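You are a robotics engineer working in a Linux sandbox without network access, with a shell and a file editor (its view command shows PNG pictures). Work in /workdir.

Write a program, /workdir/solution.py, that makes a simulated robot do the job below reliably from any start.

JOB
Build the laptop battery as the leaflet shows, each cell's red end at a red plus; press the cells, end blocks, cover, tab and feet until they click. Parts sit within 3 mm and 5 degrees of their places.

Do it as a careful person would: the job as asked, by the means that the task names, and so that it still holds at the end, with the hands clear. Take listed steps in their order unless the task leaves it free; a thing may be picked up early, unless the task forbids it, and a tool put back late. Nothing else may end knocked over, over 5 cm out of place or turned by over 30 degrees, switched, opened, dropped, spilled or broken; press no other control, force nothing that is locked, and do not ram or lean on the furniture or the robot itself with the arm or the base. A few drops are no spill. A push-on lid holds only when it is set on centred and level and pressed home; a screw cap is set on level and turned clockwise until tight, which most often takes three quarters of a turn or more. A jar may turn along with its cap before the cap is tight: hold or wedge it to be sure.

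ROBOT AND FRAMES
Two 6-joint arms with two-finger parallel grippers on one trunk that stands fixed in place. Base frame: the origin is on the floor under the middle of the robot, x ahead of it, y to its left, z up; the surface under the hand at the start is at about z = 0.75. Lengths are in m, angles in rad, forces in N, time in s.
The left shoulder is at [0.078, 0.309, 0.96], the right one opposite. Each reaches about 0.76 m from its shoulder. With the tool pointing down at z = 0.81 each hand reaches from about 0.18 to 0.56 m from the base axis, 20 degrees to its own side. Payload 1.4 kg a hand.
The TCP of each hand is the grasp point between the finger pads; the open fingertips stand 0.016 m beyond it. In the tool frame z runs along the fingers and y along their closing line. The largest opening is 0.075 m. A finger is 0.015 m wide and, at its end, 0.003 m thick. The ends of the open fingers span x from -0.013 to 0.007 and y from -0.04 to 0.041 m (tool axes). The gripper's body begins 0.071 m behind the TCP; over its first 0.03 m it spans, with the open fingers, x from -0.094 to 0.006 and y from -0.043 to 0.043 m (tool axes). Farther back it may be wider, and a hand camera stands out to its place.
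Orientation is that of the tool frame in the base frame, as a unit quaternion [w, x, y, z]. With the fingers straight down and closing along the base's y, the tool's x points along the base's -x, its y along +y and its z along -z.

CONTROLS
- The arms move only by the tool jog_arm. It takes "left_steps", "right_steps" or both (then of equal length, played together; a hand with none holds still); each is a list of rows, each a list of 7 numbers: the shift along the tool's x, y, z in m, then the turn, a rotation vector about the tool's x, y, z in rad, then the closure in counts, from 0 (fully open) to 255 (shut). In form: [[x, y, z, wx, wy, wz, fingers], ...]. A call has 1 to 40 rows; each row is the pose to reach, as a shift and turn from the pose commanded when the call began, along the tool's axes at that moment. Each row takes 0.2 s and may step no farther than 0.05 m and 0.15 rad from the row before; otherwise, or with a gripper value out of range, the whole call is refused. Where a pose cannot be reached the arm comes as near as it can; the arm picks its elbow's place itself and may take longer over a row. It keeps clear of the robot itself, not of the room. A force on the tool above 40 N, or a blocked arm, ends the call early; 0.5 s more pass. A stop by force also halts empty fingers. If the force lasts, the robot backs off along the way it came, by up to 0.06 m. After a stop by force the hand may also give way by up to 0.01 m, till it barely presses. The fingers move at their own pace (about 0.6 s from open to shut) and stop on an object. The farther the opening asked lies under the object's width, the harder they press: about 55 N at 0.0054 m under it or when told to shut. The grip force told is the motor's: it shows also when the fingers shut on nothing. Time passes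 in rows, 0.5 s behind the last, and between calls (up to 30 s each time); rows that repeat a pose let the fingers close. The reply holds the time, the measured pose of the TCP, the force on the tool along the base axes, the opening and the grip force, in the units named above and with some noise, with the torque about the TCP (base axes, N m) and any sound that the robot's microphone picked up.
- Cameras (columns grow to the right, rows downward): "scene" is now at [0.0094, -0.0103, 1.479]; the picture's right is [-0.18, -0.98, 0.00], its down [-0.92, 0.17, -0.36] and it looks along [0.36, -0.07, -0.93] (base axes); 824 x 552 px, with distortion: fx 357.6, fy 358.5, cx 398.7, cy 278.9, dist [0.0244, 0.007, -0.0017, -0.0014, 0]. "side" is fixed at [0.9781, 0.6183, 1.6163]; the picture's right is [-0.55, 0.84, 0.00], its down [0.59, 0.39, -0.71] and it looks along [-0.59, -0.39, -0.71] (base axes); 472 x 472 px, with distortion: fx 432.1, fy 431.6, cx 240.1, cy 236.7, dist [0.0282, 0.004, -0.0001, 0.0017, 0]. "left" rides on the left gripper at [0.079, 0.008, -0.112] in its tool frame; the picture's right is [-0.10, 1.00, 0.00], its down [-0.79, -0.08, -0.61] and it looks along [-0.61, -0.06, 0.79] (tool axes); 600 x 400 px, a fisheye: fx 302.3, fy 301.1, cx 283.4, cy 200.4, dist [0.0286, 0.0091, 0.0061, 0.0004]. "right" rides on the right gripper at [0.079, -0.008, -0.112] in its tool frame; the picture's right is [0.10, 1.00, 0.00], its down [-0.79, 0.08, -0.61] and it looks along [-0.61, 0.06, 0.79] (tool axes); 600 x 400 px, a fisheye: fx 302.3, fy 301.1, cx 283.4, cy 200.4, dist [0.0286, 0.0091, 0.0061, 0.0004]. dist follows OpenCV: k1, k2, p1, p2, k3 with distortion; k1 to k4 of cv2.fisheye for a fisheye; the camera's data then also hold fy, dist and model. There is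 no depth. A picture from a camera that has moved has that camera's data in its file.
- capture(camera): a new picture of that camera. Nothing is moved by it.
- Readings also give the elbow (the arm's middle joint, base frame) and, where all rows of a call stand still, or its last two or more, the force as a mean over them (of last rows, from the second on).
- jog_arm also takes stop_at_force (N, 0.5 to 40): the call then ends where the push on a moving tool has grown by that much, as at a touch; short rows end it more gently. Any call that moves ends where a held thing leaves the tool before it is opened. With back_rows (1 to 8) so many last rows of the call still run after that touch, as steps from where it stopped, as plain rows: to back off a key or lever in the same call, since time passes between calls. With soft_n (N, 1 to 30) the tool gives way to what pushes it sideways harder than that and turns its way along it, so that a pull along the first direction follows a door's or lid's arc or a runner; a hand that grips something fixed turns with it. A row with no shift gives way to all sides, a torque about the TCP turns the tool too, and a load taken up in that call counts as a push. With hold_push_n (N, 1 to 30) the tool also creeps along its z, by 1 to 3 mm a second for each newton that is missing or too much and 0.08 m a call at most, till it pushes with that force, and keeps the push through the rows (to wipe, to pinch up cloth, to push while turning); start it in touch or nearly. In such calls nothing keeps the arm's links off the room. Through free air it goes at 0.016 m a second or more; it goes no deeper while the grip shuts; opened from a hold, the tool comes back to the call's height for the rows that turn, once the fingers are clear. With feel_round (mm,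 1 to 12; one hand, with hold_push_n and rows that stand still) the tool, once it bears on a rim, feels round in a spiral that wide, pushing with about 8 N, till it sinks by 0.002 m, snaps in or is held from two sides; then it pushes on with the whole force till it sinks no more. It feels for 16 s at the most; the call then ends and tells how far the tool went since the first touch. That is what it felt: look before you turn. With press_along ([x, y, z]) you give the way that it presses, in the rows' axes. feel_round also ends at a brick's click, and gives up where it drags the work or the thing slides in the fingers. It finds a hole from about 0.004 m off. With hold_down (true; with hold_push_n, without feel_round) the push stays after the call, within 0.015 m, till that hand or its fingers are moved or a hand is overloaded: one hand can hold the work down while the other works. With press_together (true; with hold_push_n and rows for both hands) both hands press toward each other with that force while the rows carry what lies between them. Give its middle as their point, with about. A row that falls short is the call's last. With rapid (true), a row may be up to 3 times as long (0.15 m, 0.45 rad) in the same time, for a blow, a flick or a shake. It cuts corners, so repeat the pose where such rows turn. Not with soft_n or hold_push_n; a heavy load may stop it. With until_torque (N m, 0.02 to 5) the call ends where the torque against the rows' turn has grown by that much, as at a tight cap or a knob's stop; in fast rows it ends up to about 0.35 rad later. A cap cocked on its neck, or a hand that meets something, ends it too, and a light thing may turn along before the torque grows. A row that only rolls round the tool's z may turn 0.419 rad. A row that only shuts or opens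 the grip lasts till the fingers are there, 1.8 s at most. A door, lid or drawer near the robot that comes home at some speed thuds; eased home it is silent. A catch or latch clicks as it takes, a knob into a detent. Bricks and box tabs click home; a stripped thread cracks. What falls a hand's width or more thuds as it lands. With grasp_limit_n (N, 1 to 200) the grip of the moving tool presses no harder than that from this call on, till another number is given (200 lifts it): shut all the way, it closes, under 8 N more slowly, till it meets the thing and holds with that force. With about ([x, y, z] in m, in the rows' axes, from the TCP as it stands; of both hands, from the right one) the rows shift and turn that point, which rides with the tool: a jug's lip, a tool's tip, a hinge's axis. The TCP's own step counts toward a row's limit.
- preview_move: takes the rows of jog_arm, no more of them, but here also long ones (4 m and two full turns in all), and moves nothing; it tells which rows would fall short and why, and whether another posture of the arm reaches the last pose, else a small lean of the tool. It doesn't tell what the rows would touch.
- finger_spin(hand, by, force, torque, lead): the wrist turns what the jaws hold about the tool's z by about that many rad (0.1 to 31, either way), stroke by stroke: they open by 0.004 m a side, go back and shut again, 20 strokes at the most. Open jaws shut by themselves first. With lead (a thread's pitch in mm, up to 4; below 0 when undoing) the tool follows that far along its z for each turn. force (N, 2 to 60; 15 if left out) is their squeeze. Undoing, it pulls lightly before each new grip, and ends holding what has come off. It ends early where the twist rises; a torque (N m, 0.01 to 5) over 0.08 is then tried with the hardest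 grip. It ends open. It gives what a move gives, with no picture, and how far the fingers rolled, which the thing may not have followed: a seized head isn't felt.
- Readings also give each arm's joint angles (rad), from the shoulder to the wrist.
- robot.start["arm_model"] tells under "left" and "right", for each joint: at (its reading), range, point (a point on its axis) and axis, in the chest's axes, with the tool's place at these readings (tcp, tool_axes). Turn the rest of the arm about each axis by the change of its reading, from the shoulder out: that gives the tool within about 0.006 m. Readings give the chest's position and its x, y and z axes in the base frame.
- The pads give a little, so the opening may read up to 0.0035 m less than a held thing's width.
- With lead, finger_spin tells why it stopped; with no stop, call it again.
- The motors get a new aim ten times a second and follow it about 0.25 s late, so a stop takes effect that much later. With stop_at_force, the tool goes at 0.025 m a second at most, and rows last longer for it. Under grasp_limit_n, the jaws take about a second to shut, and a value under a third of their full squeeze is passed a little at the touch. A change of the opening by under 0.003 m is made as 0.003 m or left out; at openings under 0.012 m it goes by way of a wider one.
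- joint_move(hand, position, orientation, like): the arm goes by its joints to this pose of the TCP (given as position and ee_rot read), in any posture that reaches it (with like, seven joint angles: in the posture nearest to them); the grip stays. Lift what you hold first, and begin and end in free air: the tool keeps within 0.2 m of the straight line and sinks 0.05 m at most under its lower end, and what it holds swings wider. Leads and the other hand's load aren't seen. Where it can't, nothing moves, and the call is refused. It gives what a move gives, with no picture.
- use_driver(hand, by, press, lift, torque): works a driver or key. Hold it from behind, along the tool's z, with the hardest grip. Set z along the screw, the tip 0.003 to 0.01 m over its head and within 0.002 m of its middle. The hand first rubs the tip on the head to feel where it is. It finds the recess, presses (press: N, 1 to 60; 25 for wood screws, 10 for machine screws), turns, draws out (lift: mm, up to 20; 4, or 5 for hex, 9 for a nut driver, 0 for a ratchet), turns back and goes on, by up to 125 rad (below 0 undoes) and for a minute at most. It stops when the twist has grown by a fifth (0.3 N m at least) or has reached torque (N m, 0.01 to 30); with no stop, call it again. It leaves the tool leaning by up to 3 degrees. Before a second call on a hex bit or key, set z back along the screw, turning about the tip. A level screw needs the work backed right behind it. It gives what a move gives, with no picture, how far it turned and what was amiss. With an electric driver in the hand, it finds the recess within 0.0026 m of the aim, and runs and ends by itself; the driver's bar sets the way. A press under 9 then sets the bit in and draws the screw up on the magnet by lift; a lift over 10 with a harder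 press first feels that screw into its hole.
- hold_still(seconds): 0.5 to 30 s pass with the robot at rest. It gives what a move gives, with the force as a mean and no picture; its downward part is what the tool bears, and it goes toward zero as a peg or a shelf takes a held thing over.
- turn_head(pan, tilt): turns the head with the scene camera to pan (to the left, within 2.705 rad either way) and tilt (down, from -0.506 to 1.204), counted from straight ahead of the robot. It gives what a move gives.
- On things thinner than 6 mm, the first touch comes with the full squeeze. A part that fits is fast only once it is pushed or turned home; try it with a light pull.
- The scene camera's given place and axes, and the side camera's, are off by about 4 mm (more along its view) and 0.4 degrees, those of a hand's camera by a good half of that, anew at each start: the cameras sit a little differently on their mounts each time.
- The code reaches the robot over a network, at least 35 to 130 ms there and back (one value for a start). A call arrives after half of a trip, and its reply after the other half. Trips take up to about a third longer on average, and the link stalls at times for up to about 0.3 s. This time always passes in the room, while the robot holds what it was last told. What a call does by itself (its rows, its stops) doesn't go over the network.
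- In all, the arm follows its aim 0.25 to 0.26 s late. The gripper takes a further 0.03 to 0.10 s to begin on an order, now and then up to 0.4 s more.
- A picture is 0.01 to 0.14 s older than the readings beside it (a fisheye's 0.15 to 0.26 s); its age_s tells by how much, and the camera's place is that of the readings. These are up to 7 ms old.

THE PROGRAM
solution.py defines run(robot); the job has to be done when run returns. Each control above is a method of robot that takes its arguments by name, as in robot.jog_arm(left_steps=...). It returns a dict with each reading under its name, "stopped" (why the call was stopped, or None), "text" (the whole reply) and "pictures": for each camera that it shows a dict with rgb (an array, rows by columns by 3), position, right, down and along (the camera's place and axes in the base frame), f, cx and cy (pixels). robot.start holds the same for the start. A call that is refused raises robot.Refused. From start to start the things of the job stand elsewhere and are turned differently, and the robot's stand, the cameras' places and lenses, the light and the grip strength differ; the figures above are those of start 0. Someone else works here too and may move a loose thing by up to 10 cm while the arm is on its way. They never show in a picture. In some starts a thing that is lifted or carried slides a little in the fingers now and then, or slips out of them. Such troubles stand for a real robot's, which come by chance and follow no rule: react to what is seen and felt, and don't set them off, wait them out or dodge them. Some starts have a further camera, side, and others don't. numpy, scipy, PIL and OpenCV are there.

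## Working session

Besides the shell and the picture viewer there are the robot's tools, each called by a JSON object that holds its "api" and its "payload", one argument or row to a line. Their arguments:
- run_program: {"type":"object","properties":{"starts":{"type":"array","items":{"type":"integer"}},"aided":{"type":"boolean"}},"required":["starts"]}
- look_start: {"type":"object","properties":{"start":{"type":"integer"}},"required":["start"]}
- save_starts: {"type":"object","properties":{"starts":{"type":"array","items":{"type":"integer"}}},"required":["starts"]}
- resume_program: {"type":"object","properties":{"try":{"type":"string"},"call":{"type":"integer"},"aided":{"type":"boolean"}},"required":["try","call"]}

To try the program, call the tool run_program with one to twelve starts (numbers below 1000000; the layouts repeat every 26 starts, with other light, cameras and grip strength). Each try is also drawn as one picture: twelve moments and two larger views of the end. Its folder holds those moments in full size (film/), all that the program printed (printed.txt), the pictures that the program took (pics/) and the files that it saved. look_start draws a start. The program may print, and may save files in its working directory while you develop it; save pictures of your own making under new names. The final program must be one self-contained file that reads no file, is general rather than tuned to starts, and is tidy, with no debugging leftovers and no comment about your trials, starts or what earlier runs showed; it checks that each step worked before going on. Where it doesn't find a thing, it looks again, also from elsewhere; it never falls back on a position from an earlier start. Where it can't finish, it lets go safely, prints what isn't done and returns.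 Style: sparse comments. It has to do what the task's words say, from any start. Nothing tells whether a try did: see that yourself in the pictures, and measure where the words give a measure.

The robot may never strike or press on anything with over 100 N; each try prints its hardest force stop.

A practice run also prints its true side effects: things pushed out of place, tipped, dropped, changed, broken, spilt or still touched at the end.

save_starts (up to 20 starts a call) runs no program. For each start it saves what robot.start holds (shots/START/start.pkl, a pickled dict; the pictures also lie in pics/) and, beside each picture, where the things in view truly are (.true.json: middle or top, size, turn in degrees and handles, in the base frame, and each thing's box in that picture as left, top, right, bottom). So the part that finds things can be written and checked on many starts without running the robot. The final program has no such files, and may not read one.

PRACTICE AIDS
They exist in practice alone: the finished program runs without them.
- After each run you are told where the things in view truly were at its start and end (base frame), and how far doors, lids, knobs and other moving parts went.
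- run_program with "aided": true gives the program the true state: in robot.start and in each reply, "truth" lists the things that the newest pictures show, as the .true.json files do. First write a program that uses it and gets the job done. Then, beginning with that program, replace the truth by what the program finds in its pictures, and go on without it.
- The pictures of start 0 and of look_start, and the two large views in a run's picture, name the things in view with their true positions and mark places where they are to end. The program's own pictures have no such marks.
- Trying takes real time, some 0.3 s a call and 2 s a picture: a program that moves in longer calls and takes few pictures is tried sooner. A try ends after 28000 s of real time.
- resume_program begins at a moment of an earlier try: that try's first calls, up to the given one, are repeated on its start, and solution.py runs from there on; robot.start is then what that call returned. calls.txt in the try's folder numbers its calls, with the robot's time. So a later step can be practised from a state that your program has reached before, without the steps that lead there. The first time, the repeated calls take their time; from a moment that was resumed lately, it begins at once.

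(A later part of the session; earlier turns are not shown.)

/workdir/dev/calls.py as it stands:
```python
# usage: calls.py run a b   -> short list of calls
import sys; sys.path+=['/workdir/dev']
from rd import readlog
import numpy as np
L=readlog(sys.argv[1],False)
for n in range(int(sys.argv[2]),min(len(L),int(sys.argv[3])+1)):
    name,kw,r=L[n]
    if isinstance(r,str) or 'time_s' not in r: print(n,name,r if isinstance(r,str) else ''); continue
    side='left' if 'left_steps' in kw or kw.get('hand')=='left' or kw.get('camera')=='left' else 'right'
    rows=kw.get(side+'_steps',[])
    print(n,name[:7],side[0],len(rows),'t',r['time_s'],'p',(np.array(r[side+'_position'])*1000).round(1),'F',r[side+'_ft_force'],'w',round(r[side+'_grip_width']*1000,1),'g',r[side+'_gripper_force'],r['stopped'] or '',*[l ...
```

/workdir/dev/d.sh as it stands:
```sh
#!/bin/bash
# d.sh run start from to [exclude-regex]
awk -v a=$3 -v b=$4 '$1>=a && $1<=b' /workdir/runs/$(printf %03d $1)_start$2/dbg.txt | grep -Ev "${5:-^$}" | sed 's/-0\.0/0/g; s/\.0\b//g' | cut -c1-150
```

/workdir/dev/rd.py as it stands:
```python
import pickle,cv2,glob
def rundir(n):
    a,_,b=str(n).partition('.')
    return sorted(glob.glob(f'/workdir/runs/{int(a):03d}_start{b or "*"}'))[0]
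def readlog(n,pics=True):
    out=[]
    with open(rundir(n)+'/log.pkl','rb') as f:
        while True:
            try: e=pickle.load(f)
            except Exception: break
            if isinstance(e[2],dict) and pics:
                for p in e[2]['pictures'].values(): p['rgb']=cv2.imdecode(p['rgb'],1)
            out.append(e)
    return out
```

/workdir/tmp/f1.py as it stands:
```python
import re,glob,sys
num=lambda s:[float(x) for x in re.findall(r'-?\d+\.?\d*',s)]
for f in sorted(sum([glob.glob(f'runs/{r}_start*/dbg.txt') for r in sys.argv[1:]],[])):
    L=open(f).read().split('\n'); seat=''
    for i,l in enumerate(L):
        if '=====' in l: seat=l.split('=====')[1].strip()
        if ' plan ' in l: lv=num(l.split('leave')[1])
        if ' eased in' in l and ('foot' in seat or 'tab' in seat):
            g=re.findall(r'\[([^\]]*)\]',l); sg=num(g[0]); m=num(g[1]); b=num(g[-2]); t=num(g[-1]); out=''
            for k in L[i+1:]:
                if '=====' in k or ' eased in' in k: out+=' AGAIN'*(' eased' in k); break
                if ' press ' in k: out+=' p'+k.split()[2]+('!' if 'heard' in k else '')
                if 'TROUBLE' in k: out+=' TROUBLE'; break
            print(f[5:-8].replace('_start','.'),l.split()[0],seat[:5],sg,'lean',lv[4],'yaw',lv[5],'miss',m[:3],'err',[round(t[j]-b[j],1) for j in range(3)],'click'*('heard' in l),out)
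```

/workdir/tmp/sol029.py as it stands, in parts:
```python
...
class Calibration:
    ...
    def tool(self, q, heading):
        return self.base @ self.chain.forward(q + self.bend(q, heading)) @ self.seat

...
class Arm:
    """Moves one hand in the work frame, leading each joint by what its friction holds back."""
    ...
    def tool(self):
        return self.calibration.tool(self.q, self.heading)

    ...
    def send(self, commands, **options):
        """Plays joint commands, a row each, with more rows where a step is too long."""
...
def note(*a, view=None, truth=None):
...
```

```bash
cd /workdir && cat src/30_solid.py && sed -n 75,182p src/40_world.py
```

```text
# ---------------------------------------------------------------- solids

class Solid:
    """A coloured convex body, used both to predict pictures and to keep clear of things."""

    def __init__(self, corners, colour):
        self.corners, self.colour = np.array(corners, float), colour
        hull = ConvexHull(self.corners)
        _, first, face = np.unique(hull.equations.round(4) + 0.0, axis=0, return_index=True, return_inverse=True)
        self.normals, self.offsets = hull.equations[first, :3], hull.equations[first, 3]
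        self.edges = np.array([[*np.delete(simplex, k), face[i], face[j]]
                               for i, simplex in enumerate(hull.simplices)
                               for k, j in enumerate(hull.neighbors[i]) if face[i] < face[j]])
        self.sharp = np.sum(self.normals[self.edges[:, 2]] * self.normals[self.edges[:, 3]], 1) < 0.5
        self.middle = self.corners.mean(0)
        self.radius = norm(self.corners - self.middle).max()

    def moved(self, T):
        new = copy.copy(self)
        new.corners, new.middle = apply(T, self.corners), apply(T, self.middle)
        new.normals = self.normals @ T[:3, :3].T
        new.offsets = self.offsets - new.normals @ T[:3, 3]
        return new

    def distance(self, points):
        return (self.normals @ points.T + self.offsets[:, None]).max(0)

    def edges_from(self, eye):
        front = (self.normals @ eye + self.offsets > 0)[self.edges[:, 2:]]
        return self.corners[self.edges[(front[:, 0] != front[:, 1]) | (front[:, 0] & self.sharp), :2]]


def box(x, y, z, colour=None):
    return Solid(list(itertools.product(x, y, z)), colour)


def both(half, middle=0.0):
    return middle - half, middle + half


def rounded_box(x, y, z, cut, colour):
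    ring = [*itertools.product(both(x), both(y - cut)), *itertools.product(both(x - cut), both(y))]
    return Solid([(*p, h) for p in ring for h in z], colour)


def rod(x, radius, colour):
    angles = np.arange(24) * np.pi / 12
    return Solid([(end, radius * np.cos(a), radius * np.sin(a)) for end in x for a in angles], colour)


def moved(solids, T):
    return [solid.moved(T) for solid in solids]


def shade(normals):
    return 0.5 + 0.5 * np.maximum(normals[..., 2:], -0.2)


def cast(solids, eye, rays):
    """Depth, shaded colour (NaN where unknown) and index of the first solid on each ray."""
    depth, colour, index = np.full(len(rays), np.inf), np.full((len(rays), 3), np.nan), np.full(len(rays), -1)
    for i, solid in enumerate(solids):
        toward = solid.middle - eye
        near = np.flatnonzero(toward @ toward - (rays @ toward) ** 2 < solid.radius ** 2)
        if not len(near):
            continue
        slope = solid.normals @ rays[near].T + 1e-12
        reach = -(solid.normals @ eye + solid.offsets)[:, None] / slope
        entries = np.where(slope < 0, reach, -np.inf)
        enter = entries.max(0)
        hit = (enter > 0) & (enter < np.where(slope > 0, reach, np.inf).min(0)) & (enter < depth[near])
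        depth[near[hit]], index[near[hit]] = enter[hit], i
        light = shade(solid.normals[entries[:, hit].argmax(0)])
        colour[near[hit]] = np.nan if solid.colour is None else light * solid.colour
    return depth, colour, index


def clearance(points, solids, enough=30.0):
    """The least distance of the points from the solids, negative inside, at most `enough`."""
    low, high = points.min(0), points.max(0)
    for solid in solids:
        if np.all(solid.corners.min(0) < high + max(enough, 0)) and np.all(solid.corners.max(0) > low - max(enough, 0)):
            enough = min(enough, solid.distance(points).min())
    return enough




class Kind:
    """What one sort of part looks like, in a frame at its middle that is the work frame's once it is seated.

    Its marks tell its top from its underside.
    """

    def __init__(self, name, size, colour, marks=(), solids=None):
        self.name, self.size, self.colour, self.marks = name, np.array(size, float), np.array(colour, float), list(marks)
        self.hull = rod(both(size[0] / 2), size[1] / 2, colour) if name == "cell" else cuboid(size, colour)
        self.solids = self.marks + (solids or [self.hull])
        self.sample_skin(400)

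    def sample_skin(self, count):
        """Spreads points over the surface, each with its normal, colour and area."""
        sides = np.vstack([np.eye(3), -np.eye(3)])
        areas = np.tile(self.size.prod() / self.size, 2)
        outward = np.repeat(sides, np.round(count * areas / areas.sum()).astype(int), 0)
        scatter = np.outer(np.arange(len(outward)), (0.8191725, 0.6710436, 0.5497005)) % 1 - 0.5
        starts = np.where(outward == 0, scatter * self.size, outward * (self.size / 2 + 2))
        hits = [cast(self.solids, start, -side[None]) for start, side in zip(starts, outward)]
        depth, index = np.array([hit[0][0] for hit in hits]), np.array([hit[2][0] for hit in hits])
        starts, outward, depth, index = (values[index >= 0] for values in (starts, outward, depth, index))
        self.points = starts - depth[:, None] * outward
        self.normals = self.hull.normals[np.argmax(self.points @ self.hull.normals.T + self.hull.offsets, 1)]
        self.colours = np.array([self.solids[i].colour for i in index], np.float32)
        self.marked = index < len(self.marks)
        self.areas = areas.sum() / count / np.abs(self.normals).sum(1)


CELL = Kind("cell", (65, 18, 18), GREEN, solids=[rod((-32.5, 22.5), 9, GREEN), rod((22.5, 32.5), 9, RED)])
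GAUGE = Kind("gauge", (20, 30, 15), CREAM, [decal(both(3), both(1.5, y), 7.5, GREEN) for y in (-7.5, -2.5, 2.5, 7.5)])
BLOCK = Kind("block", (20, 36, 15), BLUE, [decal(both(6), both(1, 4 * k), 7.5, GOLD) for k in range(-3, 4)])
BOARD = Kind("board", (120, 9, 18), MAROON, [decal(both(7, x), both(2.5), 9, SLATE) for x in (-45, -15, 15, 45)],
             [cuboid((120, 9, 18), MAROON)] + [box(both(8, x), both(4.6), both(4), SLATE) for x in (-45, -15, 15, 45)])
CUTOUT = Kind("cutout", (30, 9, 18), YELLOW, [box(both(4), both(4.6), (3, 9.1), METAL)],
              [cuboid((30, 9, 18), YELLOW), box(both(4), both(4.6), both(3), METAL)])
COVER = Kind("cover", (268.6, 59, COVER_HEIGHT), SLATE, solids=cover_solids())
FOOT = Kind("foot", (16, 26, 11), GREY)
TAB = Kind("tab", (26, 14, 10), ORANGE)

FINGER_TIP = 15.8
FINGER_RINGS = [[(5.8, 0.1, 15.5), (5.8, 2.75, 15.5), (-6.2, 0.1, 16.1), (-6.2, 2.75, 16.1)],
                [(5.8, 0.1, -10.7), (5.8, 7.35, -10.7), (-26.8, 0.45, -10.7), (-26.8, 7.35, -10.7)],
                [(5.8, 4.0, -53.0), (5.8, 24.8, -53.0), (-59.1, 1.3, -53.0), (-59.1, 24.8, -53.0)]]
FINGERS = {s: [Solid(np.array(a + b) * (1, s, 1), DARK) for a, b in zip(FINGER_RINGS, FINGER_RINGS[1:])] for s in (1, -1)}


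def finger_solids(width):
    return [solid.moved(pose((0, s * width / 2, 0))) for s in (1, -1) for solid in FINGERS[s]]


def hand_solids(width):
    """Fingers, gripper body, motor, and camera."""
    return finger_solids(width) + [box((-94, 7), both(max(45, width / 2 + 26)), (-100, -68)),
                                   box((-76, -12), both(32), (-200, -100)), box((58, 104), both(27), (-142, -98))]


def hand_points():
    """Points along the edges of the shut hand, and the side to which each moves as it opens."""
    points, sides = [], []
    for solid, side, pitch in zip(hand_solids(0), (1, 1, -1, -1, 0, 0, 0), (3.5, 18, 3.5, 18, 14, 60, 16)):
        for a, b in solid.corners[solid.edges[solid.sharp, :2]]:
            line = np.linspace(a, b, 2 + int(norm(b - a) / pitch))
            points, sides = points + list(line), sides + [side] * len(line)
    points, first = np.unique(points, axis=0, return_index=True)
    return points, np.array(sides)[first]


HAND_POINTS, HAND_SIDES = hand_points()


def hand_outline(width):
    return HAND_POINTS + np.multiply.outer(width, HAND_SIDES / 2)[..., None] * EY


class Body:
    """Something rigid on the bench: its pose T and the covariance of that pose."""

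    def __init__(self, model, T, cov):
        self.model, self.T, self.cov = model, T, cov

    @property
    def solids(self):
        return moved(self.model, self.T)


class Part(Body):
    """A loose part, with the close-up charts that show it where it now lies.

    Its top is presumed to face up or, if it has toppled off the mat, away from the mat.
    """

    def __init__(self, kind, T):
        super().__init__(kind.solids, T, None)
        self.kind, self.charts, self.sure, self.detours, self.mishaps = kind, [], False, 0, 0
        self.top, self.presses = EZ + 0.6 * OUTWARD[np.argmax(OUTWARD @ self.place - MAT_EDGES)], 0

    @property
    def place(self):
        return self.T[:3, 3]

    @property
    def hull(self):
        return self.kind.hull.moved(self.T)
```

```bash
cd /workdir && sed -e "s/('foot' in seat or 'tab' in seat)/('gauge' in seat or 'block' in seat)/" tmp/f1.py > tmp/f2.py; python3 tmp/f2.py 029 | sed 's/\.0\b//g; s/,//g'
```

```text
Traceback (most recent call last):
  File "/workdir/tmp/f2.py", line 14, in <module>
    print(f[5:-8].replace('_start','.'),l.split()[0],seat[:5],sg,'lean',lv[4],'yaw',lv[5],'miss',m[:3],'err',[round(t[j]-b[j],1) for j in range(3)],'click'*('heard' in l),out)
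                                                                                                                         ~^^^
IndexError: list index out of range
```

```bash
cd /workdir && sed -i "s/b=num(g\[-2\]); t=num(g\[-1\]);/b=num(g[3]); t=num(g[-1]);/" tmp/f1.py tmp/f2.py; sed -i "s/'miss',m\[:3\]/'miss',m/" tmp/f2.py; python3 tmp/f2.py 029 | sed 's/\.0\b//g; s/,//g'
```

```text
029.25 36 gauge [1 1] lean 20 yaw -0 miss [-0.2 1.7 3.3 0.8 -0.2 0.2] err [0 0 0]   AGAIN
029.25 44 gauge [1 -1] lean 20 yaw -0 miss [-0.2 0.6 -0.4 -0.5 0.1 -0.5] err [0 0 0]   p14!
029.25 69 conta [1 1] lean 4 yaw -0 miss [0.9 -1.3 -0.3 -0.1 0 0.2] err [-1 -0.4 0.4]   p14!
029.32 60 gauge [1 1] lean 44 yaw 180 miss [-1.9 2.7 3.6 0.1 -0.1 0.4] err [0.5 -0.4 0.4]   AGAIN
029.32 68 gauge [1 -1] lean 44 yaw 180 miss [-1.1 0.8 -0.3 -0.9 -1.6 0.5] err [1 0.4 0.3]   p14 p20!
029.32 97 conta [1 1] lean 28 yaw -90.1 miss [0.9 2.4 3.2 2.9 -0.4 -0.3] err [-0.2 0.2 -0.2]   AGAIN
029.32 105 conta [1 1] lean 28 yaw -90.1 miss [0.6 2.3 3.6 1.6 -0.3 -0.4] err [-0.3 1.3 -0.6]   AGAIN
029.32 113 conta [1 1] lean 28 yaw -90.1 miss [0.5 2.4 3.9 0 -0.3 0.1] err [-0.4 0.2 0.1]   AGAIN
029.32 121 conta [1 1] lean 28 yaw -90.1 miss [0.5 2.2 3.8 0.3 -0.3 0] err [-0.4 0.5 0.2]   TROUBLE
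029.32 152 conta [1 1] lean 28 yaw -90 miss [0.1 1.9 3.9 0.4 -0.2 -0.3] err [-0.2 -0.2 0.1]   AGAIN
029.32 160 conta [1 1] lean 28 yaw -90 miss [0.3 1.6 3.9 0.8 -0.1 -0.4] err [-0.3 0.1 0.2]   AGAIN
029.32 168 conta [1 1] lean 28 yaw -90 miss [-0.1 1.8 3.9 0.7 -0.1 -0.3] err [-0.9 0 0.2]   AGAIN
029.32 176 conta [1 1] lean 28 yaw -90 miss [-0.3 -0.8 0.4 0.8 -0 -0.2] err [-0.8 -0.1 -0.3]   p14!
029.33 53 gauge [1 1] lean 16 yaw -0.1 miss [-0.2 2.6 3.2 1.1 -0.2 0] err [-0.2 -0.7 -0.2]   AGAIN
029.33 61 gauge [1 -1] lean 16 yaw -0.1 miss [-0.2 0.5 -0.4 0.2 -0.5 -0.5] err [0 0 0.4]   p14!
029.33 86 conta [1 1] lean 4 yaw -90 miss [0.9 3.5 3.4 0.7 -0.4 0.2] err [-0.6 0.2 -0.4]   AGAIN
029.33 94 conta [1 -1] lean 4 yaw -90 miss [-0.4 0.9 0.8 -0.1 -0.1 -0] err [-0.7 0.8 0.2]   p14!
029.35 38 gauge [1 1] lean 40 yaw -90 miss [0.1 0.3 -0.1 -0.5 -0 -0.4] err [-0.4 -0.3 0.1]   p14!
029.35 63 conta [1 1] lean -0 yaw 179.9 miss [0.6 2.8 3.2 0.4 -0.5 0.1] err [0.1 -1.3 -0.2]   AGAIN
029.35 71 conta [1 -1] lean -0 yaw 179.9 miss [-0.2 0.7 -0.5 -0.3 1.1 -0.6] err [0.3 -0.8 0.5]   p14!
029.36 36 gauge [1 1] lean 44 yaw -90 miss [-0.8 1.6 3.3 0.9 -0.2 -0.2] err [0.4 0.2 -0.3]   AGAIN
029.36 44 gauge [1 1] lean 44 yaw -90 miss [-0.2 -0.2 0.8 0.5 -0.4 -0.1] err [0.2 -0.1 0.2]   p14!
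029.36 75 conta [1 1] lean 8 yaw -0.1 miss [0.3 2.9 3.1 0.8 -0.7 0.2] err [0.5 -0.8 -0.1]   AGAIN
029.36 83 conta [1 -1] lean 8 yaw -0.1 miss [0.2 0.9 -0.5 -0.3 0.1 -0.3] err [0.1 0.1 0.6]   p14 p20!
029.39 36 gauge [1 1] lean 28 yaw -0 miss [-0.3 -0.6 -0.5 0.2 -1 0.2] err [0.1 -1.1 0.5]   p14 p20!
029.39 66 conta [1 1] lean 4 yaw 0 miss [0.4 3 3 0.7 -0.8 0.4] err [-0.2 0.5 0]   AGAIN
029.39 74 conta [1 -1] lean 4 yaw 0 miss [0.1 0.9 -0.5 -0.3 -0 -0] err [-0.8 1.2 0.6]   p14!
029.42 36 gauge [1 1] lean 20 yaw -0 miss [-0.4 3.2 3 0.8 -0.1 0.2] err [-0.2 -0.7 0]   AGAIN
029.42 44 gauge [1 -1] lean 20 yaw -0 miss [-0.3 0.5 -0.6 -0.3 0.5 -0.3] err [-0.2 -0.2 0.6]   p14 p20!
029.42 70 conta [1 1] lean 4 yaw 0 miss [0.8 2.5 3.2 0.7 -0.5 0.3] err [-0.9 0.9 -0.1]   AGAIN
029.42 78 conta [1 -1] lean 4 yaw 0 miss [0.2 0.7 0.2 -0.2 -0.4 0.2] err [-1 0.8 -0.2]   p14!
029.43 61 gauge [1 1] lean 28 yaw -180 miss [-1 3.6 3.5 0.9 0.5 -0.1] err [0.7 -0.4 -0.5]   AGAIN
029.43 69 gauge [1 -1] lean 28 yaw -180 miss [-0.5 0.7 -0.4 -0.8 -1.5 0.5] err [1.4 0.2 0.4]   p14!
029.43 97 conta [1 1] lean 8 yaw -0.1 miss [0.6 2.6 3.4 0.5 -0.1 0.1] err [0.2 -0.7 -0.4]   AGAIN
029.43 105 conta [1 -1] lean 8 yaw -0.1 miss [0.3 0.8 -0.4 -0.2 0.3 -0.2] err [-0.1 -1 0.4]   p14 p20!
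029.50 41 gauge [1 1] lean 32 yaw -90 miss [-0.5 2.4 3.4 0.8 0.6 0.1] err [-0.2 -0.5 -0.4]   AGAIN
029.50 49 gauge [1 1] lean 32 yaw -90 miss [-0.2 1.7 3.4 0.6 0.3 -0.1] err [0 0 0.6]   AGAIN
029.50 57 gauge [1 1] lean 32 yaw -90 miss [0.2 2.2 3.4 1.1 0.3 0.2] err [-0.4 -0.5 -0.3]   AGAIN
029.50 65 gauge [1 1] lean 32 yaw -90 miss [0.3 1.8 3.4 0.8 0.1 -0.1] err [-0.5 -0.2 -0.4]   TROUBLE
029.50 96 gauge [1 1] lean 36 yaw -0.1 miss [-0.7 2.2 3.1 0.8 -0.3 0] err [0.5 -0.8 -0.1]   AGAIN
029.50 104 gauge [1 -1] lean 36 yaw -0.1 miss [-1.1 0.4 -0.6 -1 0.5 0.1] err [0.5 -0.1 0.6]   p14!
029.50 129 conta [1 1] lean 4 yaw -0.1 miss [0.1 1.9 2.8 0.5 -0.7 0.4] err [0 0.8 0.2]   AGAIN
029.50 137 conta [1 -1] lean 4 yaw -0.1 miss [0.2 0.4 -0.9 -0.4 -0.1 -0.3] err [0.5 0.1 0.9]   p14!
029.56 43 gauge [1 1] lean 40 yaw 180 miss [0 2.5 2.9 0.5 -0.1 0.2] err [-0.5 1 0.1]   AGAIN
029.56 51 gauge [1 -1] lean 40 yaw 180 miss [1.1 0.6 -0.9 -1 -1.1 0.5] err [-0.4 1.3 0.9]   p14 p20!
029.56 101 conta [1 1] lean 36 yaw -90.1 miss [1.3 -6.4 -3.7 -17.3 -0.3 -0.3] err [0.2 9.3 4.8]   AGAIN
029.56 109 conta [1 1] lean 36 yaw -90.1 miss [0.9 3 -1.4 -3.7 -0.1 -0] err [0.2 -9.4 10.4]   p14!
029.63 62 gauge [1 1] lean 36 yaw -180 miss [-1.3 3.3 3.3 0.6 0.2 -0.1] err [0 -0.1 -0.3]   AGAIN
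029.63 70 gauge [1 -1] lean 36 yaw -180 miss [-0.4 0.7 -0.5 -0.4 -0.9 0.5] err [0.3 0.2 0.5]   p14!
029.63 98 conta [1 1] lean 40 yaw -0.1 miss [0.8 2.8 3.2 0.7 0.4 -0.1] err [-0.2 -0.1 -0.2]   AGAIN
029.63 106 conta [1 -1] lean 40 yaw -0.1 miss [-0.2 0.5 -0.6 -0.8 1.4 -0.4] err [-0.6 0.1 0.5]   p14!
029.71 38 gauge [1 1] lean 44 yaw -90.1 miss [-0.5 1.6 3.7 0.5 -0.3 -0.1] err [0 0 0]   AGAIN
029.71 46 gauge [1 1] lean 44 yaw -90.1 miss [-0.1 1.6 3.7 0.6 -0.3 -0.2] err [0 0 0]   AGAIN
029.71 54 gauge [1 1] lean 44 yaw -90.1 miss [-0.6 2.6 3.6 0.9 -0.1 -0] err [0 0 0]   AGAIN
029.71 62 gauge [1 1] lean 44 yaw -90.1 miss [-0.5 1.9 3.6 0.8 -0.2 -0] err [0 0 0]   TROUBLE
029.71 94 gauge [1 1] lean 44 yaw -90 miss [-0.4 0.9 0.5 0.6 -0.2 0] err [0.8 -1.5 0.5]   p14!
029.71 125 conta [1 1] lean 24 yaw -90 miss [0.8 3.5 4.5 2.6 -0.6 0.2] err [0.4 3.4 -1.5]   AGAIN
029.71 133 conta [1 1] lean 24 yaw -90 miss [0 5.1 4.6 1.6 -0.1 0.1] err [0.3 2.8 -1.5]   AGAIN
029.71 141 conta [1 1] lean 24 yaw -90 miss [0.2 3.9 4.4 0.7 -0.1 0.1] err [0.3 2.2 -1.4]   AGAIN
029.71 149 conta [1 1] lean 24 yaw -90 miss [0.1 3.6 4.3 0.8 -0.4 0.2] err [-0.6 1.6 -1.3]   TROUBLE
029.71 180 conta [1 1] lean 20 yaw -90 miss [0.2 -0.7 -0 0.2 -0.4 0] err [0.1 0.3 0.1]   p14 p20!
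```

```bash
cd /workdir && python3 tmp/f2.py 028 | sed 's/\.0\b//g; s/,//g' | cut -c1-120; grep -n -A22 "def ease_in" tmp/sol028.py | tail -14; grep -n "self.dip\|self.drag\|Seat(\"gauge\|Seat(\"contact" tmp/sol028.py; dev/d.sh 29 63 58 70
```

```text
028.13 37 gauge [1 1] lean 28 yaw -0 miss [0.1 -0 -0.5 0.1 -0.5 0.3] err [-0.2 -1.6 0.5]   p14!
028.13 64 conta [1 1] lean 4 yaw -90 miss [1.3 -0.3 0.7 -0.1 -0.2 0.1] err [-1 0.2 0.3]   p14 p20!
028.15 58 gauge [1 1] lean 24 yaw 179.9 miss [-0.6 -0.4 -0 -0 -0.3 -0.1] err [-0.2 -1.1 0]   p14!
028.15 86 conta [1 1] lean 32 yaw -90 miss [0.8 -1 0.1 1.4 -0.1 -0.4] err [0 1.3 -0.1]   p14!
028.16 36 gauge [1 1] lean 20 yaw -0 miss [-0.3 -0.3 -0.6 0.1 0.5 0.3] err [0.1 -0.7 0.6]   p14!
028.16 63 conta [1 1] lean 4 yaw 0 miss [1.1 -0.4 -0.3 -0.2 -0.5 0.3] err [-0.4 0.6 0.3]   p14 p20!
028.21 56 gauge [1 1] lean 36 yaw -90 miss [-0.1 -0.9 -0.1 1.9 -0.1 0] err [-0.4 -1.2 0.1]   p14!
028.21 81 conta [1 1] lean -12 yaw 180 miss [0.1 -0.5 -0.8 -0.1 1.2 -0.2] err [0.4 0.8 0.8]   p14!
028.22 49 gauge [1 1] lean 44 yaw -90.1 miss [-0.6 -0.6 1.2 0.5 -0.3 0.2] err [-0.3 -0.3 -0.2]   p14!
028.22 74 conta [1 1] lean 4 yaw -0 miss [0.5 -0.4 -0.3 -0.2 -0.7 0] err [-0.6 -0.6 0.3]   p14!
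028.30 41 gauge [1 1] lean 40 yaw 180 miss [-0.8 0 -0.1 -0.6 0.5 0.5] err [0.6 0.4 0.1]   p14 p20!
028.30 92 conta [1 1] lean 32 yaw -90 miss [0.8 -6.2 2.8 2 -0.5 0] err [0 6.7 -1.8]   AGAIN
028.30 100 conta [1 1] lean 32 yaw -90 miss [1.5 -1.5 5.3 7.5 -0.5 -0.3] err [0.5 5.6 -4.4]   TROUBLE
028.30 127 conta [1 1] lean 36 yaw -89.8 miss [0 -2.3 -0.4 4.9 -0.3 0.1] err [0.8 1.5 0.5]   AGAIN
028.30 135 conta [1 1] lean 36 yaw -89.8 miss [0.1 -3.2 -0.7 1.5 0 -0.4] err [1 3 0.7]   AGAIN
028.30 143 conta [1 1] lean 36 yaw -89.8 miss [0.3 -4.1 -0.1 0.4 -0.2 0.1] err [1.1 3.9 0.1]   AGAIN
028.30 151 conta [1 1] lean 36 yaw -89.8 miss [0.7 -1 1 1 0.2 0.1] err [1 0.8 -1.1]   TROUBLE
028.30 174 conta [1 1] lean 36 yaw -89.9 miss [0.1 -1.3 -0.1 -0.4 0 0] err [0.6 -0.9 0]   p14!
028.44 49 gauge [1 1] lean 44 yaw -90 miss [0.2 -0.1 -0.3 0.9 -0.1 0] err [0.2 0.4 0.3]   p14!
028.44 83 conta [1 1] lean 36 yaw -90 miss [2.9 1.7 3.8 0.6 -0.5 -0.4] err [-1 -0.5 0.2]   AGAIN
028.44 91 conta [1 1] lean 36 yaw -90 miss [0.9 -0.3 -0.3 0.1 -0.3 -0.2] err [-0.3 -0.5 0.4]   p14!
028.45 38 gauge [1 1] lean 44 yaw -90.1 miss [-0.2 -0.8 -0.2 1 -0.5 0.3] err [0.2 -0.2 0.2]   p14!
028.45 63 conta [1 1] lean 20 yaw -90.1 miss [0.4 -0.6 0.1 1.7 -0 0.2] err [0.5 0.3 -0.1]   p14 p20!
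028.5 37 gauge [1 1] lean 28 yaw -0.1 miss [-0.4 -0.6 -0.5 -0.1 -0.5 0] err [-0.1 0.7 0.5]   p14 p20!
028.5 65 conta [1 1] lean 4 yaw 0 miss [0.7 -0.5 -0.2 0.1 0.1 0.2] err [-0.4 -0.3 0.2]   p14 p20!
028.6 69 gauge [1 1] lean 44 yaw 179.9 miss [0.1 -0.7 0 -0.3 0.5 0.3] err [-0.7 0.2 0]   p14!
028.6 97 conta [1 1] lean 28 yaw -90 miss [1.3 -1.8 4.1 -0.6 -0.6 0] err [-0.6 0.4 -0.1]   AGAIN
028.6 105 conta [1 1] lean 28 yaw -90 miss [0.7 -1.9 4 -0.5 -0.1 0.1] err [0.2 -0.7 0]   AGAIN
028.6 113 conta [1 1] lean 28 yaw -90 miss [0.4 -1.5 3.7 -0.7 -0.2 0] err [-0.9 -0.8 0.3]   AGAIN
028.6 120 conta [1 1] lean 28 yaw -90 miss [0.4 -1.7 3.9 -0.3 -0 0] err [0.1 -0.8 0.1]   TROUBLE
028.6 147 conta [1 1] lean 28 yaw -90 miss [0.4 -1.1 3.1 -0.3 0 -0.2] err [0.2 -0.3 -0.1]   AGAIN
028.6 155 conta [1 1] lean 28 yaw -90 miss [0.3 -1.5 3.2 -0.5 -0 -0.2] err [-0.7 0.2 -0.2]   AGAIN
028.6 163 conta [1 1] lean 28 yaw -90 miss [0.4 -1.2 3.2 -0.2 -0.5 -0.4] err [0.2 0.7 -0.2]   AGAIN
028.6 171 conta [1 1] lean 28 yaw -90 miss [0.4 -1.2 3.3 -0.5 -0.3 -0.2] err [0.1 0.8 -0.2]   TROUBLE
028.6 198 conta [1 1] lean 28 yaw -90 miss [0.2 -1.8 4.1 -0.5 -0.3 -0.1] err [0.2 0.3 0]   AGAIN
028.6 206 conta [1 1] lean 28 yaw -90 miss [0.2 -1.7 4.1 -0.4 -0.2 -0] err [0.3 0.2 0]   AGAIN
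028.6 214 conta [1 1] lean 28 yaw -90 miss [0.3 -1.9 4.1 -0.6 -0.3 -0.1] err [0.3 0.3 0]   AGAIN
028.6 222 conta [1 1] lean 28 yaw -90 miss [0.3 -2.5 4.1 -0.6 0.2 0.3] err [0.1 0 0]   TROUBLE
028.6 249 conta [1 1] lean 28 yaw -90 miss [0.4 -0.3 2.4 1.1 -0.2 -0.2] err [0.1 -0.3 -0.3]   AGAIN
028.6 257 conta [1 1] lean 28 yaw -90 miss [0.3 -0.2 2.5 1 -0.1 -0.2] err [0.2 -0.3 -0.4]   AGAIN
028.6 265 conta [1 1] lean 28 yaw -90 miss [-0 -0.2 2.3 1.3 -0.2 -0.1] err [-0.5 -0.3 -0.2]   AGAIN
028.6 273 conta [1 1] lean 28 yaw -90 miss [0.4 -0.4 2.4 0.5 -0.3 -0.4] err [0.1 -0.1 -0.3]   TROUBLE
028.6 300 conta [1 1] lean 28 yaw -90 miss [0.3 -1.1 3.5 -0.4 0.1 -0] err [0.2 0.4 -0.4]   AGAIN
028.6 308 conta [1 1] lean 28 yaw -90 miss [0.3 -1.1 3.2 -0.1 -0.5 -0.3] err [0.2 -0.5 -0.1]   AGAIN
028.6 316 conta [1 1] lean 28 yaw -90 miss [0.4 -1.3 3.4 -0.2 -0.2 -0.1] err [0.1 -0.3 -0.3]   AGAIN
028.6 324 conta [1 1] lean 28 yaw -90 miss [0.3 -1.2 3.4 -0.3 -0.1 -0] err [0.2 -0.4 -0.3]   TROUBLE
028.6 351 conta [1 1] lean 28 yaw -90 miss [0.3 -1.7 3.7 -0.5 -0 0.2] err [0.1 0.2 0.5]   AGAIN
028.6 359 conta [1 1] lean 28 yaw -90 miss [0.3 -1.5 3.8 -0.5 0 -0.1] err [0.2 0 0.3]   AGAIN
028.6 367 conta [1 1] lean 28 yaw -90 miss [0.3 -1.6 3.7 -0.4 -0.1 -0] err [0.1 0 0.5]   AGAIN
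028.6 375 conta [1 1] lean 28 yaw -90 miss [0.2 -1.5 3.6 -0.6 -0.3 0.1] err [0.2 -0.1 0.6]   TROUBLE
028.6 402 conta [1 1] lean 27.9 yaw -90 miss [0.3 -1.6 3.9 -0.4 -0.1 -0] err [0.2 0.1 0.3]   AGAIN
028.6 410 conta [1 1] lean 27.9 yaw -90 miss [0.3 -1.7 3.9 -0.4 -0.3 -0.1] err [0.2 0.1 0.3]   AGAIN
028.6 418 conta [1 1] lean 27.9 yaw -90 miss [0.3 -1.7 3.9 -0.5 0.2 0.1] err [0.1 0.1 0.3]   AGAIN
028.6 426 conta [1 1] lean 27.9 yaw -90 miss [0.2 -1.6 4 -0.7 -0.2 0.1] err [0.3 0 0.2]   TROUBLE
028.6 453 conta [1 1] lean 27.9 yaw -90 miss [0.3 -0.2 3.4 -0.7 0.1 -0.1] err [0.3 -0.4 -0.2]   AGAIN
028.6 461 conta [1 1] lean 27.9 yaw -90 miss [0.3 -1.3 3.4 -0.2 0.1 0] err [0.3 -0.3 -0.2]   AGAIN
028.6 469 conta [1 1] lean 27.9 yaw -90 miss [0.3 -1.3 3.3 -0.2 0 0.1] err [-0.8 -0.2 -0.1]   AGAIN
028.6 477 conta [1 1] lean 27.9 yaw -90 miss [0.3 -1.1 3.4 -0.4 0.2 -0.1] err [-0.7 -0.4 -0.2]   TROUBLE
028.6 504 conta [1 1] lean 27.9 yaw -90 miss [0.4 -0.5 2.5 0.4 0.1 -0.1] err [-0.9 -0.1 -0.3]   AGAIN
028.6 512 conta [1 1] lean 27.9 yaw -90 miss [0.4 -0.5 2.6 0.8 -0 -0.3] err [-1 0 -0.4]   AGAIN
028.6 520 conta [1 1] lean 27.9 yaw -90 miss [0.3 -0.6 2.7 0.9 0.2 -0.1] err [-0.8 0.1 -0.5]   AGAIN
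028.6 528 conta [1 1] lean 27.9 yaw -90 miss [0.4 -0.6 2.8 0.8 0 -0.2] err [-0.9 0 -0.6]   TROUBLE
028.6 555 conta [1 1] lean 27.9 yaw -90 miss [0.4 -1 3.1 -0 -0.3 0.1] err [-0.9 -0.5 0.1]   AGAIN
028.6 563 conta [1 1] lean 27.9 yaw -90 miss [0.4 -1.1 3.2 -0.2 0 0] err [-0.9 -0.4 0]   AGAIN
028.6 571 conta [1 1] lean 27.9 yaw -90 miss [0.3 -1.2 3.2 -0.1 0.1 -0.1] err [-0.8 -0.3 0]   AGAIN
028.6 579 conta [1 1] lean 27.9 yaw -90 miss [0.4 -1.3 3.4 -0.2 -0 -0] err [0.1 -0.4 -0.1]   TROUBLE
028.9 38 gauge [1 1] lean 40 yaw -90.1 miss [-1 -1.9 3.9 -0.5 -0.3 0.1] err [-0.3 -0.1 0.1]   AGAIN
028.9 46 gauge [1 1] lean 40 yaw -90.1 miss [-0.7 -1.7 3.8 -0.5 -0.1 -0.1] err [-0.3 0.9 0.2]   AGAIN
028.9 54 gauge [1 1] lean 40 yaw -90.1 miss [-0.7 -2.1 3.8 -1.5 -0.1 0.1] err [-0.1 0.4 0.2]   AGAIN
028.9 62 gauge [1 1] lean 40 yaw -90.1 miss [-0.7 -1.7 3.8 -1 -0.1 0.1] err [-0.3 0 0.2]   TROUBLE
028.9 89 gauge [1 1] lean 40 yaw -90.1 miss [-0.6 -1.3 2.3 -1.5 -0.1 0] err [0.7 1.6 -0.2]   AGAIN
028.9 97 gauge [1 1] lean 40 yaw -90.1 miss [-0.6 -1.2 2.2 -0.2 -0 0.1] err [0.8 1.5 -0.1]   AGAIN
028.9 105 gauge [1 1] lean 40 yaw -90.1 miss [-0.7 -1.2 2.3 -1.2 -0.2 0.1] err [0.8 1.4 -0.2]   AGAIN
028.9 113 gauge [1 1] lean 40 yaw -90.1 miss [-0.7 -1.1 2.2 -0.7 -0.1 -0] err [0.9 0.4 -0.1]   TROUBLE
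028.9 140 gauge [1 1] lean 40 yaw -90.1 miss [0.1 -1 1.1 -0.5 -0.2 0.2] err [1 2.4 -1]   p14!
028.9 165 conta [1 1] lean -0 yaw 179.9 miss [0.3 -0.3 0.9 -0.1 0.2 0.1] err [1.3 -0.1 0.2]   p14!
1689-        shift, legs = signs * np.sum([slide for slide, _ in seat.slides], 0), []
1690-        arm.go(tool_at(shift, seat.slides[0][1] + 13), 10, rest=0)
1691-        for slide, height in seat.slides:
1692-            legs += [(tool_at(shift, height - 0.7), np.zeros(3), 4), (tool_at(shift, height), -(2.5 if legs else 1.2) * EZ, 2)]
1693-            moved_on = pose(-axes @ (signs * slide)) @ tool_at(shift, height)
1694-            drag = -seat.drag * axes @ unit(np.sign(signs * slide))
1695-            legs += [(moved_on, drag - 1.2 * EZ, 4), (moved_on, drag - 1.2 * EZ, 1)]
1696-            shift = shift - signs * slide
1697-        arm.bear(legs + [(T, 0.4 * drag - 1.5 * EZ * (seat.proud < 2), 3), (T, np.zeros(3), 2)], apply(inv(T), sole))
1698-        note("read", offset(arm.tool @ arm.hold, target))
1699-
1700-    def went_in(self, arm, seat, target):
1701-        """Looks whether the held part is in its seat. The load bends the arm, so the calibration must not learn from this."""
1702-        calibration = copy.deepcopy(arm.calibration)
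1139:        self.dip = -5.0 if kind is COVER else 5.0 if kind in (CELL, BOARD) else (2.2, 3.5) if kind in (GAUGE, BLOCK) else 2.2
1140:        self.drag = 4.5 if kind in (GAUGE, BLOCK) else 3.0
1150:SEATS = [Seat("gauge", GAUGE, (-115.45, 0, 12.5), 1.5, [((2.5, 0), 12), ((0, 4), 9)]),
1151:         Seat("contact block", BLOCK, (115.45, 0, 12.5), 1.5, [((-2.5, 0), 12), ((0, 4), 9)]),
59 look l 0.53/235 0.55/313 [0.4 -0.8 0.6 0.1 0 -0.1] 
59 hold 0.54/161 [0.1 0 -0.1 0.1 -0.1 -0.1] 29.10 
59 hold 0.55/161 [0.7 0.1 -1 0.1 0.2 -0.1] 29.10 
61 read [-1.7 2.9 3.1 0.5 0.1 0] 
62 look l 0.46/296 0.56/248 [0.7 -0.1 0.4 0.1 0.1 -0.1] 
62 hold 0.67/119 [0.1 0 -0.1 0 0 0] 29.10 
62 hold 0.66/121 [0.8 0.1 -1.1 0 0.2 0] 29.10 
62 eased in [1 1] [-1.3 3.3 3.3 0.6 0.2 -0.1] [] [-116.8 3.1 17.3 -0.6 -0.2 179.9] TRUE [-116.8 3 17] y-180 t0
67 look l 0.53/242 0.55/302 [-0.4 -0.3 -0.1 -0.1 0 0.1] 
67 hold 0.57/159 [0.1 -0.1 -0.1 0 0 -0.1] 29.10 
67 hold 0.57/162 [0.8 0.1 -1.3 0 0.4 0] 29.10 
69 read [-0.6 0.8 -0.5 -0.5 -0.8 0.5] 
70 look l 0.49/304 0.53/250 [0.3 0 0 0 0 0] 
70 hold 0.68/111 [0 0 0 0 0 -0.1] 29.10 
70 hold 0.68/111 [-0.1 0 0.1 0 -0.1 -0.1] 29.10 
70 eased in [1 -1] [-0.4 0.7 -0.5 -0.4 -0.9 0.5] [] [-116 0.8 13.5 0.4 0.9 -179.5] TRUE [-115.7 1 14] y-179 t1
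```

```bash
cd /workdir && diff <(sed -n '/^class Calibration/,/^class Seat/p' tmp/sol028.py) <(sed -n '/^class Calibration/,/^class Seat/p' tmp/sol029.py); cat dev/build.py; cat dev/logwrap.py | head -90; python3 dev/calls.py 29.25 35 35 | cut -c1-1500
```

```text
110c110
<         return np.where(room > 12, strain(self.calibration.rough_joints(T)) + np.maximum(25 - room, 0) / 8, np.inf)
---
>         return np.where(room > 0, strain(self.calibration.rough_joints(T)) + (np.maximum(25 - room, 0) / 10) ** 3, np.inf)
259c259
<     def relocate(self, view, world, others):
---
>     def relocate(self, view, bench, battery, others):
264c264
<             fits.append(align(trial, moved(world, inv(pivot)), pivot, cov, others, 4.0))
---
>             fits.append(align(trial, moved(bench + battery, inv(pivot)), pivot, cov, others, 4.0))
266,269c266,271
<         if fits[-1].count > (300 if fits[0].score < 0.35 else 700) and fits[-1].score > max(fits[0].score + 0.08, 0.42):
<             note("RELOCATE", *(f"{f.score:.2f}/{f.count}" for f in fits), offset(trial.T @ inv(self.mount), self.tool))
<             self.calibration.restart(self.q, self.heading, trial.T @ inv(self.mount))
<             view.T = self.tool @ self.mount
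---
>         if fits[-1].count > (300 if fits[0].score < 0.35 else 700) and fits[-1].score > max(1.25 * fits[0].score, 0.42):
>             before, after = (align(seen, bench, np.eye(4), spread(1, 0.3), battery + others, 4.0) for seen in (view, trial))
>             note("RELOCATE", *(f"{f.score:.2f}/{f.count}" for f in (fits[0], fits[-1], before, after)), offset(trial.T @ inv(self.mount), self.tool))
>             if after.score > before.score or before.count < 40:  # else it is the shell that has moved
>                 self.calibration.restart(self.q, self.heading, trial.T @ inv(self.mount))
>                 view.T = self.tool @ self.mount
import sys,glob,re
src=''.join(open(f).read().rstrip('\n')+'\n\n\n' for f in sorted(glob.glob('/workdir/src/*.py'))).rstrip('\n')+'\n'
if 'final' in sys.argv:
    src=''.join(l for l in src.splitlines(True) if not(l.strip().startswith('note(') or l.rstrip().endswith('# dbg')))
else:
    src+=open('/workdir/dev/logwrap.py').read()+'\n'+'\n'.join(sys.argv[1:])+'\n'
compile(src,'s','exec'); open('/workdir/solution.py','w').write(src); print(len(src.splitlines()),'lines')


# ======== development only ========
import pickle as _pk, time as _tm
class _Log:
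    def __init__(s, robot):
        s._r = robot; s.start = robot.start; s.Refused = robot.Refused; s.n = 0; s.old = []; s.truth = s.M = s.yaw = None; s.t = 0
        if globals().get('_REPLAY'):
            import sys; sys.path += ['/workdir/dev']
            from rd import readlog
            s.old = readlog(_REPLAY[0])[:_REPLAY[1] + 1]; s.start = s.old[0][2]
        s.f = open('log.pkl', 'wb'); s._put('start', {}, s.start)
    def _put(s, name, kw, r):
        if isinstance(r, dict):
            s.t = r.get('time_s', s.t)
            if r.get('pictures'): s.truth = r.get('truth')
            r = dict(r); r['pictures'] = {c: dict(p, rgb=cv2.imencode('.png', p['rgb'])[1]) for c, p in (r.get('pictures') or {}).items()}
        _pk.dump((name, kw, r), s.f); s.f.flush()
    def __getattr__(s, name):
        def call(**kw):
            s.n += 1
            if s.n < len(s.old):
                assert s.old[s.n][0] == name, ('replay differs', s.n, name)
                r = s.old[s.n][2]; s._put(name, kw, r)
                if s.n == len(s.old) - 1: print('==== live from here')
                if isinstance(r, str): raise s.Refused(r)
                return r
            try: r = getattr(s._r, name)(**kw)
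            except s.Refused as e:
                s._put(name, kw, 'REFUSED ' + str(e)); raise
            s._put(name, kw, r); return r
        return call
_run = run
def run(robot):
    global _LOG
    _LOG = _Log(robot); t = _tm.time(); c = _tm.process_time()
    try: _run(_LOG)
    finally: print('calls', _LOG.n, 'sim s', round(_LOG.t), 'MB', __import__('resource').getrusage(0).ru_maxrss // 1024, 'real s', round(_tm.time() - t), 'cpu s', round(_tm.process_time() - c))
import warnings as _w; _w.filterwarnings('ignore', 'Gimbal')
np.set_printoptions(suppress=True, precision=1, linewidth=200)
_NAMES = {'green round cell': 'cell', 'blue contact block': 'block', 'white charge gauge': 'gauge', 'red protection board': 'board', 'yellow thermal cutout': 'cutout', 'black battery cover': 'cover', 'orange release tab': 'tab', 'grey battery foot': 'foot'}
_dbg = None
def _fmt(a):
    if isinstance(a, np.ndarray) and a.shape == (4, 4): a = np.r_[a[:3, 3], Rotation.from_matrix(a[:3, :3]).as_euler('xyz')]
    if isinstance(a, np.ndarray): return '[' + ' '.join(f'{v:.1f}' for v in (a / [1, 1, 1, DEG, DEG, DEG] if a.shape == (6,) else a.ravel())) + ']'
    return f'{a:.2f}' if isinstance(a, (float, np.floating)) else str(a)
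def note(*a, view=None, truth=None):
    global _dbg, _vf
    if _dbg is None: _dbg = open('dbg.txt', 'w', buffering=1); _vf = open('vposes.pkl', 'wb')
    extra = ''
    if view is not None: _pk.dump((_LOG.n, view.T, np.packbits(view.hidden)), _vf); _vf.flush()
    if truth is not None and _LOG.truth:
        mat = [t for t in _LOG.truth if 'mat board' in t['name'] and 'centre' in t]
        if mat: _LOG.M = pose(np.r_[np.array(mat[0]['centre'][:2]) * 1000, 760], EZ * mat[0]['yaw'] * DEG) @ pose((0, 40, 0)); _LOG.yaw = mat[0]['yaw']
        c = [(apply(inv(_LOG.M), np.array(t['centre']) * 1000), t) for t in _LOG.truth if _NAMES.get(t['name']) == truth.name and 'centre' in t and _LOG.M is not None]
        if c:
            p, t = min(c, key=lambda e: norm(e[0] - a[-1][:3, 3])); extra = f"TRUE {_fmt(p)} y{(t.get('yaw', 0) - _LOG.yaw + 180) % 360 - 180:.0f} t{t.get('tilt')}"
    print(_LOG.n, *map(_fmt, a), extra, file=_dbg)
def skip(job, seat):
    return bool(globals().get('_ONLY')) and not any(seat.name.startswith(n) for n in _ONLY)
35 jog_arm r 31 t 74.9 p [440.6  46.  794.9] F [-4.4, -3.6, 3.4] w 29.0 g 35.9 
```

```bash
cd /workdir && cat > dev/split.py <<'EOF'
_bear=Arm.bear
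def _split(self,legs,point):
    if not self.load or len(legs)<5: return _bear(self,legs,point)
    got=[]; send=self.send; self.send=got.extend; _bear(self,legs,point); del self.send
    for T,F,n in legs:
        self.send(got[:n]); got=got[n:]
        P=self.tool@self.hold; Q=T@self.hold
        note("  leg",F,"aim",Q,"got",P)
Arm.bear=_split
EOF
python3 dev/build.py "_ONLY=['gauge','contact']" "$(cat dev/split.py)"
```

```text
2005 lines
```

{"api": "run_program", "payload": {
  "starts": [42,50],
  "aided": true
}}

```text
start 42: the program ran to its end; ended at 211 s after 126 calls; force stops 0; side effects: none; picture: runs/030_start42/film.png
truly, at the start (base frame, m): red protection board middle [0.336, -0.251, 0.769], turned 55.0 degrees; yellow thermal cutout middle [0.446, -0.278, 0.765], turned 131.0 degrees; green round cell middle [0.334, 0.232, 0.769], turned -15.0 degrees; green round cell middle [0.355, 0.142, 0.769], turned 78.0 degrees; green round cell middle [0.398, 0.227, 0.769], turned -86.0 degrees; green round cell middle [0.44, 0.137, 0.769], turned 95.0 degrees; green round cell middle [0.489, 0.213, 0.769], turned -102.0 degrees; green round cell middle [0.505, 0.126, 0.769], turned 106.0 degrees; blue contact block middle [0.449, -0.19, 0.767], turned 143.0 degrees; white charge gauge middle [0.277, -0.237, 0.767], turned -111.0 degrees; black battery cover middle [0.318, -0.036, 0.768], turned -102.0 degrees; orange release tab middle [0.193, -0.388, 0.755], turned -77.0 degrees; grey battery foot middle [0.46, -0.25, 0.758], turned 130.0 degrees; grey battery foot middle [0.258, -0.384, 0.755], turned -107.0 degrees; battery mat board middle [0.375, -0.048, 0.758], turned -102.0 degrees; grey battery shell middle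 [0.414, -0.056, 0.768], turned -102.0 degrees
truly, at the end (base frame, m): red protection board middle [0.336, -0.251, 0.769], turned 55.0 degrees; yellow thermal cutout middle [0.446, -0.278, 0.764], turned 130.0 degrees; green round cell middle [0.334, 0.232, 0.769], turned -15.0 degrees; green round cell middle [0.355, 0.142, 0.769], turned 78.0 degrees; green round cell middle [0.398, 0.227, 0.769], turned -86.0 degrees; green round cell middle [0.441, 0.137, 0.769], turned 95.0 degrees; green round cell middle [0.489, 0.213, 0.769], turned -102.0 degrees; green round cell middle [0.505, 0.126, 0.769], turned 106.0 degrees; blue contact block middle [0.39, -0.169, 0.773], turned -102.0 degrees; white charge gauge middle [0.438, 0.057, 0.773], turned -103.0 degrees; black battery cover middle [0.318, -0.036, 0.768], turned -102.0 degrees; orange release tab middle [0.193, -0.388, 0.755], turned -77.0 degrees; grey battery foot middle [0.46, -0.25, 0.758], turned 130.0 degrees; grey battery foot middle [0.258, -0.384, 0.755], turned -107.0 degrees; battery leaflet middle [0.533, 0.517, 0.883], turned -82.0 degrees; copper heat sink middle [0.529, -0.318, 0.766], turned -104.0 degrees
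truly, parts that move: f five key slides from 0 (shut) to 2 (open) mm: -0 at the start, -0 to -0 on the way, -0 at the end; f four key slides from 0 (shut) to 2 (open) mm: -0 at the start, -0 to -0 on the way, -0 at the end; louder button slides from 0 (shut) to 1 (open) mm: -0 at the start, -0 to -0 on the way, -0 at the end; quieter button slides from 0 (shut) to 1 (open) mm: -0 at the start, -0 to -0 on the way, -0 at the end; fan wheel turns from 0 (shut) to 360 (open) degrees: -0 at the start, -0 to -0 on the way, -0 at the end; front right heat sink screw turns from 0 (shut) to 2320 (open) degrees: 0 at the start, 0 to 0 on the way, 0 at the end; f one key slides from 0 (shut) to 2 (open) mm: -0 at the start, -0 to -0 on the way, -0 at the end; f two key slides from 0 (shut) to 2 (open) mm: -0 at the start, -0 to -0 on the way, -0 at the end
Trouble: the gauge is not under the fingers
The battery is built.
calls 126 sim s 211 MB 169 real s 244 cpu s 33

start 50: the program ran to its end; ended at 208 s after 123 calls; force stops 0; side effects: none; picture: runs/030_start50/film.png
truly, at the start (base frame, m): red protection board middle [0.513, -0.213, 0.769], turned -90.0 degrees; yellow thermal cutout middle [0.363, -0.408, 0.759], turned -141.0 degrees; green round cell middle [0.355, 0.234, 0.769], turned -89.0 degrees; green round cell middle [0.357, 0.138, 0.769], turned 91.0 degrees; green round cell middle [0.413, 0.235, 0.769], turned 91.0 degrees; green round cell middle [0.415, 0.139, 0.769], turned -89.0 degrees; green round cell middle [0.507, 0.227, 0.769], turned -105.0 degrees; green round cell middle [0.473, 0.141, 0.769], turned -89.0 degrees; blue contact block middle [0.415, -0.315, 0.767], turned 75.0 degrees; white charge gauge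 middle [0.304, -0.173, 0.763], turned -39.0 degrees; black battery cover middle [0.361, -0.044, 0.768], turned -89.0 degrees; orange release tab middle [0.339, -0.262, 0.765], turned 145.0 degrees; grey battery foot middle [0.598, -0.406, 0.755], turned 127.0 degrees; grey battery foot middle [0.536, -0.033, 0.761], turned -92.0 degrees; battery mat board middle [0.419, -0.043, 0.758], turned -89.0 degrees; grey battery shell middle [0.459, -0.042, 0.768], turned -89.0 degrees
truly, at the end (base frame, m): red protection board middle [0.514, -0.213, 0.769], turned -90.0 degrees; yellow thermal cutout middle [0.363, -0.408, 0.759], turned -141.0 degrees; green round cell middle [0.355, 0.234, 0.769], turned -89.0 degrees; green round cell middle [0.357, 0.138, 0.769], turned 91.0 degrees; green round cell middle [0.413, 0.235, 0.769], turned 91.0 degrees; green round cell middle [0.415, 0.139, 0.769], turned -89.0 degrees; green round cell middle [0.507, 0.227, 0.769], turned -105.0 degrees; green round cell middle [0.473, 0.14, 0.769], turned -89.0 degrees; blue contact block middle [0.462, -0.157, 0.773], turned 92.0 degrees; white charge gauge middle [0.457, 0.074, 0.773], turned 91.0 degrees; black battery cover middle [0.361, -0.044, 0.768], turned -89.0 degrees; orange release tab middle [0.339, -0.262, 0.765], turned 145.0 degrees; grey battery foot middle [0.598, -0.406, 0.755], turned 127.0 degrees; grey battery foot middle [0.536, -0.033, 0.761], turned -92.0 degrees; battery leaflet middle [0.447, 0.543, 0.883], turned -69.0 degrees; top key middle [0.571, 0.319, 0.774], slid to -0.0 (shut 0.0, open 0.002)
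truly, parts that move: top key slides from 0 (shut) to 2 (open) mm: -0 at the start, -0 to -0 on the way, -0 at the end; pgup key slides from 0 (shut) to 2 (open) mm: -0 at the start, -0 to -0 on the way, -0 at the end; power button slides from 0 (shut) to 1 (open) mm: -0 at the start, -0 to -0 on the way, -0 at the end; f five key slides from 0 (shut) to 2 (open) mm: -0 at the start, -0 to -0 on the way, -0 at the end; louder button slides from 0 (shut) to 1 (open) mm: -0 at the start, -0 to -0 on the way, -0 at the end; quieter button slides from 0 (shut) to 1 (open) mm: -0 at the start, -0 to -0 on the way, -0 at the end; f one key slides from 0 (shut) to 2 (open) mm: -0 at the start, -0 to -0 on the way, -0 at the end; f two key slides from 0 (shut) to 2 (open) mm: -0 at the start, -0 to -0 on the way, -0 at the end
The battery is built.
calls 123 sim s 208 MB 164 real s 229 cpu s 23
```

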